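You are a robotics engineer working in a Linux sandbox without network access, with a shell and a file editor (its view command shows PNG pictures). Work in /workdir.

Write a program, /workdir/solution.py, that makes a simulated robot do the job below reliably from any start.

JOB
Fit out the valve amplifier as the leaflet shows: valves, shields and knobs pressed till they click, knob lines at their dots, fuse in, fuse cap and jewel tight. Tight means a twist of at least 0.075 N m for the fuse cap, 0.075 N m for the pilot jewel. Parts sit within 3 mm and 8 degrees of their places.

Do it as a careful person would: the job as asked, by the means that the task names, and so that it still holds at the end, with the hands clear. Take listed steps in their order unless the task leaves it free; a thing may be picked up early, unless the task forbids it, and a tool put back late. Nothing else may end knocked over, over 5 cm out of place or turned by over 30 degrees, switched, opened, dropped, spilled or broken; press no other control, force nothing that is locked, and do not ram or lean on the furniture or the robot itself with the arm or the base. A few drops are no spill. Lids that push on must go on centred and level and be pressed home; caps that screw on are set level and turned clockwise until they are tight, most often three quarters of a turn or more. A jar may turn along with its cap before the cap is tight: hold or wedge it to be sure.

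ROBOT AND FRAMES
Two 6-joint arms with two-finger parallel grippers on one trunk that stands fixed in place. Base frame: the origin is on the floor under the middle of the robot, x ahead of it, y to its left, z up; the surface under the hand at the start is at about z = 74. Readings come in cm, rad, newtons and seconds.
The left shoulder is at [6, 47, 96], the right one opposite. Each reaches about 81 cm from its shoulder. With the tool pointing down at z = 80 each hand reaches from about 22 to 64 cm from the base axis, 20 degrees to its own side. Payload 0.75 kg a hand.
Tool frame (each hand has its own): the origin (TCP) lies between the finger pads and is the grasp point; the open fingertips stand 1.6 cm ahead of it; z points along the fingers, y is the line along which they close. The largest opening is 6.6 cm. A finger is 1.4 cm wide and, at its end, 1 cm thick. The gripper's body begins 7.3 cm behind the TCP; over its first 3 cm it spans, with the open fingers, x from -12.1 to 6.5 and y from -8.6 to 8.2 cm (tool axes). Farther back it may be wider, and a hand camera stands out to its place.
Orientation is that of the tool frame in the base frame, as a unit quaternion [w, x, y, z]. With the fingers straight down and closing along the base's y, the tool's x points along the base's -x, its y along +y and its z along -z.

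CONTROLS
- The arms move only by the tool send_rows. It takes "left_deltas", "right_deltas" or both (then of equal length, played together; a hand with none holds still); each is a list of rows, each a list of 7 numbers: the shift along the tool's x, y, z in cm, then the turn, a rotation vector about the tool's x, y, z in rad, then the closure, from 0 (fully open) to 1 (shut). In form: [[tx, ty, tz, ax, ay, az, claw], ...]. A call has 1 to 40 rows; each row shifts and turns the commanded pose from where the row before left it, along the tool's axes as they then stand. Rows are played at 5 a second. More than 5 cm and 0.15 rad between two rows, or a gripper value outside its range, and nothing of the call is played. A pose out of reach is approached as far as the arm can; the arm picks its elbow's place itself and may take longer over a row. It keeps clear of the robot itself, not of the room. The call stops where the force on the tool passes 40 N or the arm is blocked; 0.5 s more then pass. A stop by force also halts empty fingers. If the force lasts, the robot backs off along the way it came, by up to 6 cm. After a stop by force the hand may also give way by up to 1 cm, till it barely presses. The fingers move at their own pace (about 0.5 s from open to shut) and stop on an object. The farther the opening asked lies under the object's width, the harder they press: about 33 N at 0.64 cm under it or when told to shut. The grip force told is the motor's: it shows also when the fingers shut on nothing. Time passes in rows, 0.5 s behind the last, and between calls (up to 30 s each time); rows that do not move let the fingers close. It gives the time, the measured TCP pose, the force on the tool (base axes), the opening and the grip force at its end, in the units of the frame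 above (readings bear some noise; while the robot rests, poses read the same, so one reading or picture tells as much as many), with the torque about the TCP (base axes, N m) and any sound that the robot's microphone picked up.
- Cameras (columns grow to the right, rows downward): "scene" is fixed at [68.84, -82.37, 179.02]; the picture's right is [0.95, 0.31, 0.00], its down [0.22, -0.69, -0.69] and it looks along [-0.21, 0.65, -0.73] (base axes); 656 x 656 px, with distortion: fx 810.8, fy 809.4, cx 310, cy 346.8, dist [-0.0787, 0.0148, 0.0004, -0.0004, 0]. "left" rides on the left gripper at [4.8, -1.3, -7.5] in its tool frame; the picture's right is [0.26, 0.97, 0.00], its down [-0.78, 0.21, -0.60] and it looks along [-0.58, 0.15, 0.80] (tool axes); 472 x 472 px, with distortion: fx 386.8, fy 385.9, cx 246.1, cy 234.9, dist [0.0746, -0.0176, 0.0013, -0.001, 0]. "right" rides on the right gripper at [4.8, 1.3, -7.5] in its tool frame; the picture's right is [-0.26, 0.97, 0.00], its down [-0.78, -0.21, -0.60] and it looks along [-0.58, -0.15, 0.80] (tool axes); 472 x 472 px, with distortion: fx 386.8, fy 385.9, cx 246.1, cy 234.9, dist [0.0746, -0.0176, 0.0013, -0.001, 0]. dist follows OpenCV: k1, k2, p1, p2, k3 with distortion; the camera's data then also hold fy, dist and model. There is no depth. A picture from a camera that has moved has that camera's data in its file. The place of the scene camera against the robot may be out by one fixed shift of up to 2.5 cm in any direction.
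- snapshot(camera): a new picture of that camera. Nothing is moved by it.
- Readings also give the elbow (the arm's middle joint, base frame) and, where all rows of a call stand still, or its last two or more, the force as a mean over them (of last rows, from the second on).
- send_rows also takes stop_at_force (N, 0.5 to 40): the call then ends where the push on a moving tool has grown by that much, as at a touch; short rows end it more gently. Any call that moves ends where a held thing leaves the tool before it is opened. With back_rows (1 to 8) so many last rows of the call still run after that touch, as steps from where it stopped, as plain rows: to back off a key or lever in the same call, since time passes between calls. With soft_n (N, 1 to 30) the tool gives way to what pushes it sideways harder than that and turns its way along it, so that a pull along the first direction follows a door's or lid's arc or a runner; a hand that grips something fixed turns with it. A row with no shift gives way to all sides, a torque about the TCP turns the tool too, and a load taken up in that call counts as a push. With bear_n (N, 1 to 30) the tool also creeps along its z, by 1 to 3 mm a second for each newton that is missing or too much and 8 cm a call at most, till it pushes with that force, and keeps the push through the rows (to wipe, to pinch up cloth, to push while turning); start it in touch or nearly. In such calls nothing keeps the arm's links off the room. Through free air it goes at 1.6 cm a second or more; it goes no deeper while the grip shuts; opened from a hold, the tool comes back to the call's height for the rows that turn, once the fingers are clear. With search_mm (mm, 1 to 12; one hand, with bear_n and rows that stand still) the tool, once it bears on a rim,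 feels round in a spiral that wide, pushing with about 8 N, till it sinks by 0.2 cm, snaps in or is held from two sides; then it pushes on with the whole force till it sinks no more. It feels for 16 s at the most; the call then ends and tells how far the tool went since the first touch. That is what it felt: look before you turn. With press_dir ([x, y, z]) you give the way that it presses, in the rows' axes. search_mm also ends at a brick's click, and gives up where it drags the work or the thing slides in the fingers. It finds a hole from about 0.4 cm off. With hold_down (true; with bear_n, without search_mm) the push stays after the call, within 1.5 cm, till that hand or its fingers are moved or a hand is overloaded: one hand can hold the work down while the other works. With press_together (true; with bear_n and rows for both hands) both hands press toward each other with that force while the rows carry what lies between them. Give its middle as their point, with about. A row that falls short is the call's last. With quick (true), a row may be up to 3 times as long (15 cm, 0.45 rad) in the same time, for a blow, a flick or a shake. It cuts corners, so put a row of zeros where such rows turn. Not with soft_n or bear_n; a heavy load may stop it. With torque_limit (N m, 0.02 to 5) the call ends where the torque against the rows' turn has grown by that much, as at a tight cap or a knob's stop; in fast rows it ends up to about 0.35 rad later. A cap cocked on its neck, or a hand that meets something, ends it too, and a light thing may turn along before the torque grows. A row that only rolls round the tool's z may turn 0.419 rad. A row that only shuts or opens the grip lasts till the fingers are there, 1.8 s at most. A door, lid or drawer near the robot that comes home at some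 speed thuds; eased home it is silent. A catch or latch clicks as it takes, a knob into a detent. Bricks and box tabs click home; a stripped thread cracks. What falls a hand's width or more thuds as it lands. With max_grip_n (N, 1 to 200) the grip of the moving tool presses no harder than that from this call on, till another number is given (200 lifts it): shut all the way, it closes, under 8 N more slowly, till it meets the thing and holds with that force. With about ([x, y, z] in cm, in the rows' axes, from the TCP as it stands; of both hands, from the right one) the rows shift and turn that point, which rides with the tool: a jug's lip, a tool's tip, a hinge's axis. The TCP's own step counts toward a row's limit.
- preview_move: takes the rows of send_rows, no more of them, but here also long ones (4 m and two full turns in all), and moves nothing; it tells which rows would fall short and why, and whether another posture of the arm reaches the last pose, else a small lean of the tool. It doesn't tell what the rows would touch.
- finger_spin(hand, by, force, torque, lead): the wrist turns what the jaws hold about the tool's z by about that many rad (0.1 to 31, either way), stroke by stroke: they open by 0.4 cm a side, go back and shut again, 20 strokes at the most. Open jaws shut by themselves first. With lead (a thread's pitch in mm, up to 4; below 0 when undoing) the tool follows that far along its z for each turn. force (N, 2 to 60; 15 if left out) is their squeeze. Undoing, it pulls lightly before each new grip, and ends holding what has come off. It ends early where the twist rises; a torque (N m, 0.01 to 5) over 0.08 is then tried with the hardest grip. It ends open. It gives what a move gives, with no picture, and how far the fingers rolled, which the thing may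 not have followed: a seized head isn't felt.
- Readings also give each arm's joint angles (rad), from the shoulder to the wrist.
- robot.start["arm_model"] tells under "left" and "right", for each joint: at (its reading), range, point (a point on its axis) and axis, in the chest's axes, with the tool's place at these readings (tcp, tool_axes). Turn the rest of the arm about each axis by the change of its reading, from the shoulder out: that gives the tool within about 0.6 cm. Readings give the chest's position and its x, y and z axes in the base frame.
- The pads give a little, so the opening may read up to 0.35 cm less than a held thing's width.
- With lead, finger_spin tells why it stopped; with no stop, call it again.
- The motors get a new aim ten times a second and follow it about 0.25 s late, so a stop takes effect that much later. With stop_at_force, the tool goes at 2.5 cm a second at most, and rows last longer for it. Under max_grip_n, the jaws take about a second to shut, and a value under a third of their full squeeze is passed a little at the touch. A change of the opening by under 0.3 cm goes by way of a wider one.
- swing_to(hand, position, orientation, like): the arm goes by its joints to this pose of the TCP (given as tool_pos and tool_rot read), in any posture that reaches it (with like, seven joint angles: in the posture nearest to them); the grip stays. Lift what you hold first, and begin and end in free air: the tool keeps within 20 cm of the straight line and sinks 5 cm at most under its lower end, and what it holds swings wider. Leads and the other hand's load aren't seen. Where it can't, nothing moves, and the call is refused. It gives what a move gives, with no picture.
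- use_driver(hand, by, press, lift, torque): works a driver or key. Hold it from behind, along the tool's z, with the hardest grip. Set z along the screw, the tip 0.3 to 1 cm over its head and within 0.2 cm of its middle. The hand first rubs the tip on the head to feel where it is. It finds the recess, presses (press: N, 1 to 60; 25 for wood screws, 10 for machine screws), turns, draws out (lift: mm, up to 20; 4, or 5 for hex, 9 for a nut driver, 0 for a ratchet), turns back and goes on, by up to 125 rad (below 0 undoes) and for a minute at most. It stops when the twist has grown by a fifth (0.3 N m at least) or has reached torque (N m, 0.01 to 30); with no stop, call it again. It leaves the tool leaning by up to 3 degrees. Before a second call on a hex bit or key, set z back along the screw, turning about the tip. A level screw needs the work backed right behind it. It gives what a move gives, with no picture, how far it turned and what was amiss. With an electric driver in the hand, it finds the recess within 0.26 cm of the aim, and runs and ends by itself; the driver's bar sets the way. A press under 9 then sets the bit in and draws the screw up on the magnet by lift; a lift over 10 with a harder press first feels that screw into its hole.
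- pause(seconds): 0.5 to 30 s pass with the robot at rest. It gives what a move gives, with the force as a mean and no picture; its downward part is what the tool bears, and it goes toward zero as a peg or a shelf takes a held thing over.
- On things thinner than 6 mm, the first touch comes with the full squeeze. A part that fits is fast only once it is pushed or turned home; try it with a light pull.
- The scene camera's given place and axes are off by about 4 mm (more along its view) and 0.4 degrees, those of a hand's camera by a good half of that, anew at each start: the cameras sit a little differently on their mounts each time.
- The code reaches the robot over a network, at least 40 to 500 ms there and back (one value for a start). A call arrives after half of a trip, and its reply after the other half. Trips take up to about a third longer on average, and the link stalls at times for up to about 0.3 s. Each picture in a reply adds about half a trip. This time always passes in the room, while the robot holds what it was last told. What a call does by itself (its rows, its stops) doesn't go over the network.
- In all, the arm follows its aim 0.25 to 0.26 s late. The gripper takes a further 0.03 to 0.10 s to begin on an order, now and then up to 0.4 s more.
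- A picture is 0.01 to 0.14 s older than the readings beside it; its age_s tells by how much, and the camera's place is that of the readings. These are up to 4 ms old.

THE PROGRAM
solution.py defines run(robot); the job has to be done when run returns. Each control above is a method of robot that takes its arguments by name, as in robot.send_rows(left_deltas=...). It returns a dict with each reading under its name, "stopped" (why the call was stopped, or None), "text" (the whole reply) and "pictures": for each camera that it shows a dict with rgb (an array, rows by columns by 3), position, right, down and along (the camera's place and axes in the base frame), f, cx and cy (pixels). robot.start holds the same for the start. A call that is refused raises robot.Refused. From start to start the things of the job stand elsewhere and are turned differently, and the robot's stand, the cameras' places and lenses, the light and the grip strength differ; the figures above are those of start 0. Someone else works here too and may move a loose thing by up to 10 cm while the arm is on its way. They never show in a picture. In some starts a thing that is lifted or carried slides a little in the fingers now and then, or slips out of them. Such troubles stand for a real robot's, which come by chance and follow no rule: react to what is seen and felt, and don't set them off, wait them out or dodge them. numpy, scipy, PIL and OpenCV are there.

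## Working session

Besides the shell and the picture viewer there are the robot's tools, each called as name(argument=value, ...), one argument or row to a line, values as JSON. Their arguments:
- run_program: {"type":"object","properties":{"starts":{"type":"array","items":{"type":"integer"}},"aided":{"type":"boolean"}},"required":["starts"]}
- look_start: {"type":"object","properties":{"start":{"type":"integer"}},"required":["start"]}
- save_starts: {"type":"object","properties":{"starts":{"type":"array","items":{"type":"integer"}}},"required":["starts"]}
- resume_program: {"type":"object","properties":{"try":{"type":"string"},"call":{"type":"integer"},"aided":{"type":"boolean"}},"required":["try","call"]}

Start 0 reads:
time: 0.0
left_tool_pos: [30.87, 17.43, 105.83]
left_tool_rot: [-0.004, 0.0, 1.0, 0.005]
left_contact_force: [0.5, 0.0, 0.1]
left_wrist_torque: [0.02, -0.01, 0.01]
left_opening: 6.59
left_grip_force: 0.0
left_joint angles: [0.871, 0.099, 0.0, 1.452, 0.0, 1.602, 0.871]
left_elbow: [11.67, 40.02, 125.16]
right_tool_pos: [34.38, -8.38, 100.86]
right_tool_rot: [-0.004, -0.001, 1.0, -0.005]
right_contact_force: [0.1, -0.3, -0.2]
right_wrist_torque: [0.07, -0.03, -0.02]
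right_opening: 6.6
right_grip_force: 0.0
right_joint angles: [0.937, 0.442, 0.0, 1.121, 0.0, 1.593, 0.935]
right_elbow: [16.73, -32.18, 120.39]
chest position: [-0.0, -0.0, 95.99]
chest axes: [[1.0, 0.0, 0.0], [0.0, 1.0, 0.0], [0.0, 0.0, 1.0]]
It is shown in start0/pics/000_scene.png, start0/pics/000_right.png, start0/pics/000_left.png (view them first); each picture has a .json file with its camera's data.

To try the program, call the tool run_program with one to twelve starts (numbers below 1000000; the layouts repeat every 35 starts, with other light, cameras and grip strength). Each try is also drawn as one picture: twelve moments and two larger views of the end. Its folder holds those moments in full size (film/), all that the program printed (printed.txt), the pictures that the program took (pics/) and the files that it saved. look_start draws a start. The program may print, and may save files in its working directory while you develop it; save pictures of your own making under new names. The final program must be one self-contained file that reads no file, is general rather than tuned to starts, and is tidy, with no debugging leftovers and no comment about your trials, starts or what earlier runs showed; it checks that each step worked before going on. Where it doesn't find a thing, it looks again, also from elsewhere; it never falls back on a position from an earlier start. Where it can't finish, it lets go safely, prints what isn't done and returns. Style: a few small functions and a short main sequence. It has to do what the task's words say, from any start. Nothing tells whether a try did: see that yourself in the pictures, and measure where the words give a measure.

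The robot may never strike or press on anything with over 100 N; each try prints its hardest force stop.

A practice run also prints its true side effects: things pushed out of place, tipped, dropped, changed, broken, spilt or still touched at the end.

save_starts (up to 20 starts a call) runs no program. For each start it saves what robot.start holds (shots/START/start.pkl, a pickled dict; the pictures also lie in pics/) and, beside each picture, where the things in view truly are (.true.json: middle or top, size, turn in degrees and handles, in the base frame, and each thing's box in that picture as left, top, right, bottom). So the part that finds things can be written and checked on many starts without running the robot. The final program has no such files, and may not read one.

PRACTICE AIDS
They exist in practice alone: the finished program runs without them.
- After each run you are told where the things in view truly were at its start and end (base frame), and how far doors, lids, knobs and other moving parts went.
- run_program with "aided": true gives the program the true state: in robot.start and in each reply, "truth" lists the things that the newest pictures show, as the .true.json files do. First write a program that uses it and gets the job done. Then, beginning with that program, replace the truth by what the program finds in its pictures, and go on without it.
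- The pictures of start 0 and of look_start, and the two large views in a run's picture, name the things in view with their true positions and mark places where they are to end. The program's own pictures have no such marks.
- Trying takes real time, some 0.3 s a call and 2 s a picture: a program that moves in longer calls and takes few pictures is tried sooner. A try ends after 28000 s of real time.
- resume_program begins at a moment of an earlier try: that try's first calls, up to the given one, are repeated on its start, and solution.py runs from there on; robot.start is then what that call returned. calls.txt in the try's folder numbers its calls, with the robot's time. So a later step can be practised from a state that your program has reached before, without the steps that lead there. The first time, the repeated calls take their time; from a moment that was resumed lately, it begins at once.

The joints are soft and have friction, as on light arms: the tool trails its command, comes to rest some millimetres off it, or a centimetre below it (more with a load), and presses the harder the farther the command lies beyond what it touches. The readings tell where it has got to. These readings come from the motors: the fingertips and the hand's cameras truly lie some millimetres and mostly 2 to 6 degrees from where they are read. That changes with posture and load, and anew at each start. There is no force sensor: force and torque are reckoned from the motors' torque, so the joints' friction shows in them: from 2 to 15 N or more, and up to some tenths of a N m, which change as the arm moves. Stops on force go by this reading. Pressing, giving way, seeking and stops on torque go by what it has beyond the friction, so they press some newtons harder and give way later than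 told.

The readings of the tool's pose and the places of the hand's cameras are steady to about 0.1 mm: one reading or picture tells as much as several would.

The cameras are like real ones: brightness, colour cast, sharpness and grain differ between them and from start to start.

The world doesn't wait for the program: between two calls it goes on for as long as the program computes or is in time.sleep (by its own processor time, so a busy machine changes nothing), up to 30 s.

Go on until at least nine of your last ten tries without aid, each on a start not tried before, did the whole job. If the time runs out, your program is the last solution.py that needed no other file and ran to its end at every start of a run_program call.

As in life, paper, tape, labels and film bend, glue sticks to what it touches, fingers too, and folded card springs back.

```bash
cd /workdir; ls -laR . | head -100; nproc; free -g; python3 -V
```

```text
.:
total 16
drwxr-xr-x  4 agent agent 4096 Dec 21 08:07 .
drwxr-xr-x 22 root  root  4096 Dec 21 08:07 ..
drwxr-xr-x  2 agent agent 4096 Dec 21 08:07 pics
drwxr-xr-x  3 agent agent 4096 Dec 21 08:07 start0

./pics:
total 8
drwxr-xr-x 2 agent agent 4096 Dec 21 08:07 .
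drwxr-xr-x 4 agent agent 4096 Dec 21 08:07 ..

./start0:
total 12
drwxr-xr-x 3 agent agent 4096 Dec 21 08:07 .
drwxr-xr-x 4 agent agent 4096 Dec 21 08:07 ..
drwxr-xr-x 2 agent agent 4096 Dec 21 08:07 pics

./start0/pics:
total 1192
drwxr-xr-x 2 agent agent   4096 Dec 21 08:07 .
drwxr-xr-x 3 agent agent   4096 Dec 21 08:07 ..
-rw-r--r-- 1 agent agent    274 Jan  1  1970 000_left.json
-rw-r--r-- 1 agent agent 304203 Jan  1  1970 000_left.png
-rw-r--r-- 1 agent agent    275 Jan  1  1970 000_right.json
-rw-r--r-- 1 agent agent 301086 Jan  1  1970 000_right.png
-rw-r--r-- 1 agent agent    275 Jan  1  1970 000_scene.json
-rw-r--r-- 1 agent agent 588828 Jan  1  1970 000_scene.png
2
               total        used        free      shared  buff/cache   available
Mem:               3           0           3           0           0           3
Swap:              0           0           0
Python 3.13.15
```

View /workdir/start0/pics/000_scene.png

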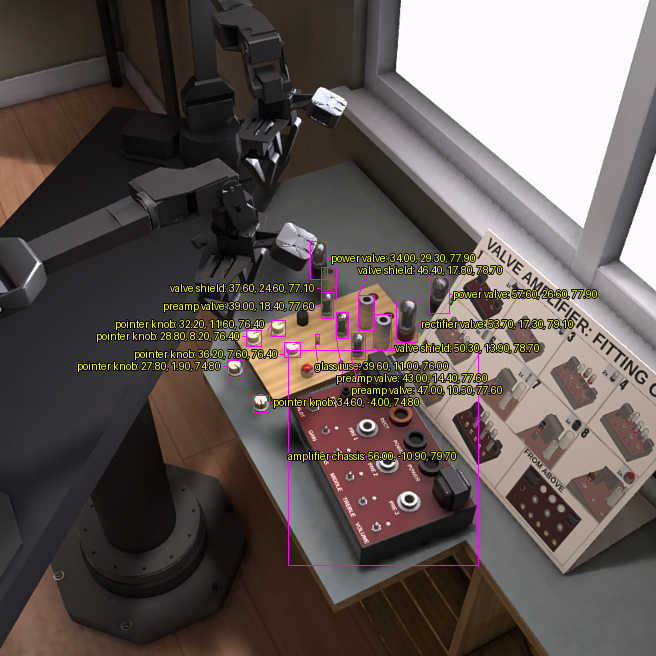

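View /workdir/start0/pics/000_right.png

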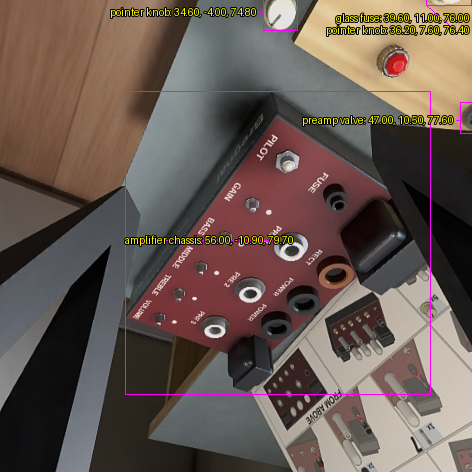

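View /workdir/start0/pics/000_left.png

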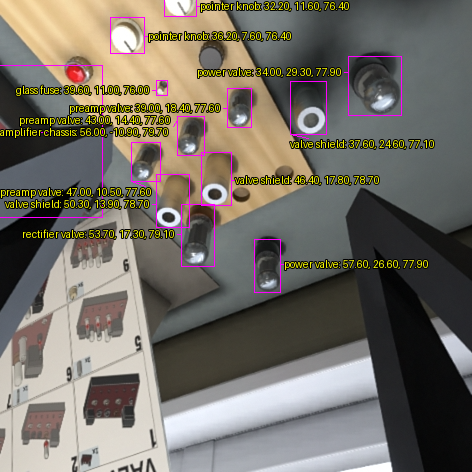

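save_starts(
  starts=[0,1,2,3,4,5,6,7,8,9,10,11,12,13,14,15,16,17,18,19],
)

```text
shots/0: start.pkl, pics/000_scene.true.json, pics/000_right.true.json, pics/000_left.true.json
shots/1: start.pkl, pics/000_scene.true.json, pics/000_right.true.json, pics/000_left.true.json
shots/2: start.pkl, pics/000_scene.true.json, pics/000_right.true.json, pics/000_left.true.json
shots/3: start.pkl, pics/000_scene.true.json, pics/000_right.true.json, pics/000_left.true.json
shots/4: start.pkl, pics/000_scene.true.json, pics/000_right.true.json, pics/000_left.true.json
shots/5: start.pkl, pics/000_scene.true.json, pics/000_right.true.json, pics/000_left.true.json
shots/6: start.pkl, pics/000_scene.true.json, pics/000_right.true.json, pics/000_left.true.json
shots/7: start.pkl, pics/000_scene.true.json, pics/000_right.true.json, pics/000_left.true.json
shots/8: start.pkl, pics/000_scene.true.json, pics/000_right.true.json, pics/000_left.true.json
shots/9: start.pkl, pics/000_scene.true.json, pics/000_right.true.json, pics/000_left.true.json
shots/10: start.pkl, pics/000_scene.true.json, pics/000_right.true.json, pics/000_left.true.json
shots/11: start.pkl, pics/000_scene.true.json, pics/000_right.true.json, pics/000_left.true.json
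shots/12: start.pkl, pics/000_scene.true.json, pics/000_right.true.json, pics/000_left.true.json
shots/13: start.pkl, pics/000_scene.true.json, pics/000_right.true.json, pics/000_left.true.json
shots/14: start.pkl, pics/000_scene.true.json, pics/000_right.true.json, pics/000_left.true.json
shots/15: start.pkl, pics/000_scene.true.json, pics/000_right.true.json, pics/000_left.true.json
shots/16: start.pkl, pics/000_scene.true.json, pics/000_right.true.json, pics/000_left.true.json
shots/17: start.pkl, pics/000_scene.true.json, pics/000_right.true.json, pics/000_left.true.json
shots/18: start.pkl, pics/000_scene.true.json, pics/000_right.true.json, pics/000_left.true.json
shots/19: start.pkl, pics/000_scene.true.json, pics/000_right.true.json, pics/000_left.true.json
```

```bash
cd /workdir; cat start0/pics/*.json; ls -R shots | head -40; pip list 2>/dev/null
```

```text
{"position": [26.16, 16.09, 113.45], "right": [-0.2566, 0.9665, 0.0111], "down": [0.7805, 0.2003, 0.5923], "along": [0.5702, 0.1606, -0.8057], "f": 386.8, "cx": 246.1, "cy": 234.9, "fy": 385.9, "dist": [0.0746, -0.0176, 0.0013, -0.001, 0], "model": "radial", "age_s": 0.033}{"position": [29.74, -7.12, 108.32], "right": [0.254, 0.9672, -0.0132], "down": [0.7809, -0.1969, 0.5928], "along": [0.5707, -0.1608, -0.8052], "f": 386.8, "cx": 246.1, "cy": 234.9, "fy": 385.9, "dist": [0.0746, -0.0176, 0.0013, -0.001, 0], "model": "radial", "age_s": 0.016}{"position": [68.84, -82.37, 179.02], "right": [0.9523, 0.3052, 0.0], "down": [0.2223, -0.6935, -0.6853], "along": [-0.2092, 0.6526, -0.7283], "f": 810.8, "cx": 310.0, "cy": 346.8, "fy": 809.4, "dist": [-0.0787, 0.0148, 0.0004, -0.0004, 0], "model": "radial", "age_s": 0.014}shots:
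0
1
10
11
12
13
14
15
16
17
18
19
2
3
4
5
6
7
8
9

shots/0:
pics
start.pkl

shots/0/pics:
000_left.json
000_left.png
000_left.true.json
000_right.json
000_right.png
000_right.true.json
000_scene.json
000_scene.png
000_scene.true.json

shots/1:
pics
start.pkl
```

```bash
cd /workdir; cat shots/0/pics/000_scene.true.json; echo; python3 -c "
import pickle
d=pickle.load(open('shots/0/start.pkl','rb'))
for k,v in d.items():
    if k=='pictures':
        for c,p in v.items(): print(c,{a:(b if a!='rgb' else b.shape) for a,b in p.items()})
    else: print(k,':',v)
"; python3 -c "
import cv2,scipy,numpy,PIL;print(cv2.__version__,scipy.__version__,numpy.__version__,PIL.__version__)"; python3 -c "import matplotlib"; python3 -c "import torch"; python3 -c "import sklearn"; which gcc g++ cc
```

```text
{"time_s": 0.0, "things": [{"name": "amplifier chassis", "centre": [56.0, -10.9, 79.7], "size": [28.0, 18.0, 11.4], "yaw": -50.0, "tilt": 0, "foot_top_z": [74.0, 85.4], "box": [288, 350, 478, 565]}, {"name": "glass fuse", "centre": [39.6, 11.0, 76.0], "size": [0.6, 0.6, 3.2], "yaw": -45.0, "tilt": 0, "foot_top_z": [74.4, 77.6], "box": [315, 334, 319, 344]}, {"name": "rectifier valve", "centre": [53.7, 17.3, 79.1], "size": [3.2, 3.2, 9.3], "yaw": -45.0, "tilt": 0, "foot_top_z": [74.5, 83.8], "box": [396, 299, 417, 342]}, {"name": "power valve", "centre": [34.0, 29.3, 77.9], "size": [3.2, 3.2, 7.9], "yaw": 67.0, "tilt": 0, "foot_top_z": [74.0, 81.9], "box": [310, 241, 327, 279]}, {"name": "power valve", "centre": [57.6, 26.6, 77.9], "size": [3.2, 3.2, 7.9], "yaw": -97.0, "tilt": 0, "foot_top_z": [74.0, 81.9], "box": [429, 277, 449, 313]}, {"name": "preamp valve", "centre": [39.0, 18.4, 77.6], "size": [2.1, 2.1, 5.5], "yaw": -45.0, "tilt": 0, "foot_top_z": [74.9, 80.4], "box": [321, 292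, 333, 318]}, {"name": "valve shield", "centre": [37.6, 24.6, 77.1], "size": [2.7, 2.7, 6.2], "yaw": -36.0, "tilt": 0, "foot_top_z": [74.0, 80.2], "box": [321, 267, 336, 299]}, {"name": "preamp valve", "centre": [43.0, 14.4, 77.6], "size": [2.1, 2.1, 5.5], "yaw": -45.0, "tilt": 0, "foot_top_z": [74.9, 80.4], "box": [336, 312, 348, 338]}, {"name": "valve shield", "centre": [46.4, 17.8, 78.7], "size": [2.7, 2.7, 6.2], "yaw": -45.0, "tilt": 0, "foot_top_z": [75.6, 81.8], "box": [358, 295, 374, 330]}, {"name": "preamp valve", "centre": [47.0, 10.5, 77.6], "size": [2.1, 2.1, 5.5], "yaw": -45.0, "tilt": 0, "foot_top_z": [74.9, 80.4], "box": [351, 333, 365, 359]}, {"name": "valve shield", "centre": [50.3, 13.9, 78.7], "size": [2.7, 2.7, 6.2], "yaw": -45.0, "tilt": 0, "foot_top_z": [75.6, 81.8], "box": [373, 314, 391, 350]}, {"name": "pointer knob", "centre": [28.8, 8.2, 76.4], "size": [2.2, 2.2, 1.7], "yaw": -45.0, "tilt": 0, "foot_top_z": [75.6, 77.3], "box": [246, 330, 261, 346]}, {"name": "pointer knob", "centre": [27.8, 1.9, 74.8], "size": [2.2, 2.2, 1.7], "yaw": -121.0, "tilt": 0, "foot_top_z": [74.0, 75.7], "box": [227, 360, 243, 377]}, {"name": "pointer knob", "centre": [34.6, -4.0, 74.8], "size": [2.2, 2.2, 1.7], "yaw": -149.0, "tilt": 0, "foot_top_z": [74.0, 75.7], "box": [253, 395, 269, 412]}, {"name": "pointer knob", "centre": [32.2, 11.6, 76.4], "size": [2.2, 2.2, 1.7], "yaw": -45.0, "tilt": 0, "foot_top_z": [75.6, 77.3], "box": [271, 320, 285, 336]}, {"name": "pointer knob", "centre": [36.2, 7.6, 76.4], "size": [2.2, 2.2, 1.7], "yaw": -45.0, "tilt": 0, "foot_top_z": [75.6, 77.3], "box": [284, 342, 300, 357]}]}
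stopped : None
text : time: 0.0
left_tool_pos: [30.87, 17.43, 105.83]
left_tool_rot: [-0.004, 0.0, 1.0, 0.005]
left_contact_force: [0.5, 0.0, 0.1]
left_wrist_torque: [0.02, -0.01, 0.01]
left_opening: 6.59
left_grip_force: 0.0
left_joint angles: [0.871, 0.099, 0.0, 1.452, 0.0, 1.602, 0.871]
left_elbow: [11.67, 40.02, 125.16]
right_tool_pos: [34.38, -8.38, 100.86]
right_tool_rot: [-0.004, -0.001, 1.0, -0.005]
right_contact_force: [0.1, -0.3, -0.2]
right_wrist_torque: [0.07, -0.03, -0.02]
right_opening: 6.6
right_grip_force: 0.0
right_joint angles: [0.937, 0.442, 0.0, 1.121, 0.0, 1.593, 0.935]
right_elbow: [16.73, -32.18, 120.39]
chest position: [-0.0, -0.0, 95.99]
chest axes: [[1.0, 0.0, 0.0], [0.0, 1.0, 0.0], [0.0, 0.0, 1.0]]
time : 0.0
left_tool_pos : [30.87, 17.43, 105.83]
left_tool_rot : [-0.004, 0.0, 1.0, 0.005]
left_contact_force : [0.5, 0.0, 0.1]
left_wrist_torque : [0.02, -0.01, 0.01]
left_opening : 6.59
left_grip_force : 0.0
left_joint angles : [0.871, 0.099, 0.0, 1.452, 0.0, 1.602, 0.871]
left_elbow : [11.67, 40.02, 125.16]
right_tool_pos : [34.38, -8.38, 100.86]
right_tool_rot : [-0.004, -0.001, 1.0, -0.005]
right_contact_force : [0.1, -0.3, -0.2]
right_wrist_torque : [0.07, -0.03, -0.02]
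right_opening : 6.6
right_grip_force : 0.0
right_joint angles : [0.937, 0.442, 0.0, 1.121, 0.0, 1.593, 0.935]
right_elbow : [16.73, -32.18, 120.39]
chest position : [-0.0, -0.0, 95.99]
chest axes : [[1.0, 0.0, 0.0], [0.0, 1.0, 0.0], [0.0, 0.0, 1.0]]
scene {'position': array([ 68.84, -82.37, 179.02]), 'right': array([0.9523, 0.3052, 0.    ]), 'down': array([ 0.2223, -0.6935, -0.6853]), 'along': array([-0.2092,  0.6526, -0.7283]), 'f': 810.8, 'cx': 310.0, 'cy': 346.8, 'fy': 809.4, 'dist': array([-0.0787,  0.0148,  0.0004, -0.0004,  0.    ]), 'model': 'radial', 'age_s': 0.014, 'rgb': (656, 656, 3)}
right {'position': array([ 29.74,  -7.12, 108.32]), 'right': array([ 0.254 ,  0.9672, -0.0132]), 'down': array([ 0.7809, -0.1969,  0.5928]), 'along': array([ 0.5707, -0.1608, -0.8052]), 'f': 386.8, 'cx': 246.1, 'cy': 234.9, 'fy': 385.9, 'dist': array([ 0.0746, -0.0176,  0.0013, -0.001 ,  0.    ]), 'model': 'radial', 'age_s': 0.016, 'rgb': (472, 472, 3)}
left {'position': array([ 26.16,  16.09, 113.45]), 'right': array([-0.2566,  0.9665,  0.0111]), 'down': array([0.7805, 0.2003, 0.5923]), 'along': array([ 0.5702,  0.1606, -0.8057]), 'f': 386.8, 'cx': 246.1, 'cy': 234.9, 'fy': 385.9, 'dist': array([ 0.0746, -0.0176,  0.0013, -0.001 ,  0.    ]), 'model': 'radial', 'age_s': 0.033, 'rgb': (472, 472, 3)}
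arm_model : {'left': {'at': [0.87162, 0.09983, 0.0, 1.45264, 0.00052, 1.60221, 0.87057], 'range': [[-3.05433, 3.05433], [-1.81514, 1.22173], [0.0, 0.0], [0.03491, 3.10669], [-3.05433, 3.05433], [-1.8326, 2.19911], [-3.05433, 3.05433]], 'point': [[6.0, 47.0, -4.8], [6.0, 47.0, 0.0], [6.0, 47.0, 0.0], [11.74, 40.18, 29.26], [24.61, 24.87, 29.62], [31.04, 17.22, 29.81], [30.95, 17.32, 19.33]], 'axis': [[0.0, 0.0, -1.0], [0.7654, 0.6436, 0.0], [0.0, 0.0, 0.0], [0.7654, 0.6436, 0.0], [-0.6435, 0.7652, -0.0183], [0.7654, 0.6436, -0.0005], [0.0088, -0.0097, 0.9999]], 'slides': [False, False, False, False, False, False, False], 'tcp': [30.87, 17.42, 9.83], 'tool_axes': [[-1.0, 0.0002, 0.008], [0.0003, 1.0, 0.0097], [-0.008, 0.0097, -0.9999]]}, 'right': {'at': [0.93672, 0.44139, 0.0, 1.12085, 0.0007, 1.59366, 0.93497], 'range': [[-3.05433, 3.05433], [-1.81514, 1.22173], [0.0, 0.0], [0.03491, 3.10669], [-3.05433, 3.05433], [-1.8326, 2.19911], [-3.05433, 3.05433]], 'point': [[6.0, -47.0, -4.81], [6.0, -47.0, 0.0], [6.0, -47.0, 0.0], [16.78, -32.34, 24.58], [28.63, -16.22, 24.75], [34.56, -8.17, 24.83], [34.46, -8.29, 14.36]], 'axis': [[0.0, 0.0, 1.0], [-0.8056, 0.5924, 0.0], [0.0, 0.0, 0.0], [-0.8056, 0.5924, 0.0], [0.5924, 0.8056, 0.0085], [-0.8056, 0.5924, 0.0006], [-0.009, -0.0112, -0.9999]], 'slides': [False, False, False, False, False, False, False], 'tcp': [34.38, -8.39, 4.86], 'tool_axes': [[-1.0, -0.001, 0.0082], [-0.0011, 0.9999, -0.0111], [-0.0082, -0.0112, -0.9999]]}}
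4.12.0 1.16.1 2.3.5 12.3.0Traceback (most recent call last):
  File "<string>", line 1, in <module>
    import matplotlib
ModuleNotFoundError: No module named 'matplotlib'
Traceback (most recent call last):
  File "<string>", line 1, in <module>
    import torch
ModuleNotFoundError: No module named 'torch'
Traceback (most recent call last):
  File "<string>", line 1, in <module>
    import sklearn
ModuleNotFoundError: No module named 'sklearn'
which: no gcc in (/usr/local/sbin:/usr/local/bin:/usr/sbin:/usr/bin:/sbin:/bin)
which: no g++ in (/usr/local/sbin:/usr/local/bin:/usr/sbin:/usr/bin:/sbin:/bin)
which: no cc in (/usr/local/sbin:/usr/local/bin:/usr/sbin:/usr/bin:/sbin:/bin)
```

save_starts(
  starts=[20,21,22,23,24,25,26,27,28,29,30,31,32,33,34],
)

```text
shots/20: start.pkl, pics/000_scene.true.json, pics/000_right.true.json, pics/000_left.true.json
shots/21: start.pkl, pics/000_scene.true.json, pics/000_right.true.json, pics/000_left.true.json
shots/22: start.pkl, pics/000_scene.true.json, pics/000_right.true.json, pics/000_left.true.json
shots/23: start.pkl, pics/000_scene.true.json, pics/000_right.true.json, pics/000_left.true.json
shots/24: start.pkl, pics/000_scene.true.json, pics/000_right.true.json, pics/000_left.true.json
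shots/25: start.pkl, pics/000_scene.true.json, pics/000_right.true.json, pics/000_left.true.json
shots/26: start.pkl, pics/000_scene.true.json, pics/000_right.true.json, pics/000_left.true.json
shots/27: start.pkl, pics/000_scene.true.json, pics/000_right.true.json, pics/000_left.true.json
shots/28: start.pkl, pics/000_scene.true.json, pics/000_right.true.json, pics/000_left.true.json
shots/29: start.pkl, pics/000_scene.true.json, pics/000_right.true.json, pics/000_left.true.json
shots/30: start.pkl, pics/000_scene.true.json, pics/000_right.true.json, pics/000_left.true.json
shots/31: start.pkl, pics/000_scene.true.json, pics/000_right.true.json, pics/000_left.true.json
shots/32: start.pkl, pics/000_scene.true.json, pics/000_right.true.json, pics/000_left.true.json
shots/33: start.pkl, pics/000_scene.true.json, pics/000_right.true.json, pics/000_left.true.json
shots/34: start.pkl, pics/000_scene.true.json, pics/000_right.true.json, pics/000_left.true.json
```

```bash
cd /workdir; mkdir -p v; cat > mont.py <<'E'
import sys,cv2,numpy as np
def mont(ims,cols,size=None):
    if size: ims=[cv2.resize(i,size,interpolation=cv2.INTER_AREA if i.shape[1]>size[0] else cv2.INTER_CUBIC) for i in ims]
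    h=max(i.shape[0] for i in ims);w=max(i.shape[1] for i in ims)
    rows=(len(ims)+cols-1)//cols
    o=np.zeros((rows*h,cols*w,3),np.uint8)
    for k,i in enumerate(ims):
        r,c=divmod(k,cols);o[r*h:r*h+i.shape[0],c*w:c*w+i.shape[1]]=i
    return o
E
python3 -c "
from mont import *
for b in range(0,35,9):
    ims=[]
    for s in range(b,min(35,b+9)):
        i=cv2.imread(f'shots/{s}/pics/000_scene.png');cv2.putText(i,str(s),(10,30),0,1,(0,255,0),2);ims.append(i)
    cv2.imwrite(f'v/sc{b}.png',mont(ims,3))
i=cv2.imread('shots/0/pics/000_scene.png')
cv2.imwrite('v/z.png',cv2.resize(i[210:620,210:656],None,fx=3.5,fy=3.5,interpolation=cv2.INTER_CUBIC))
"
```

```text
(no output)
```

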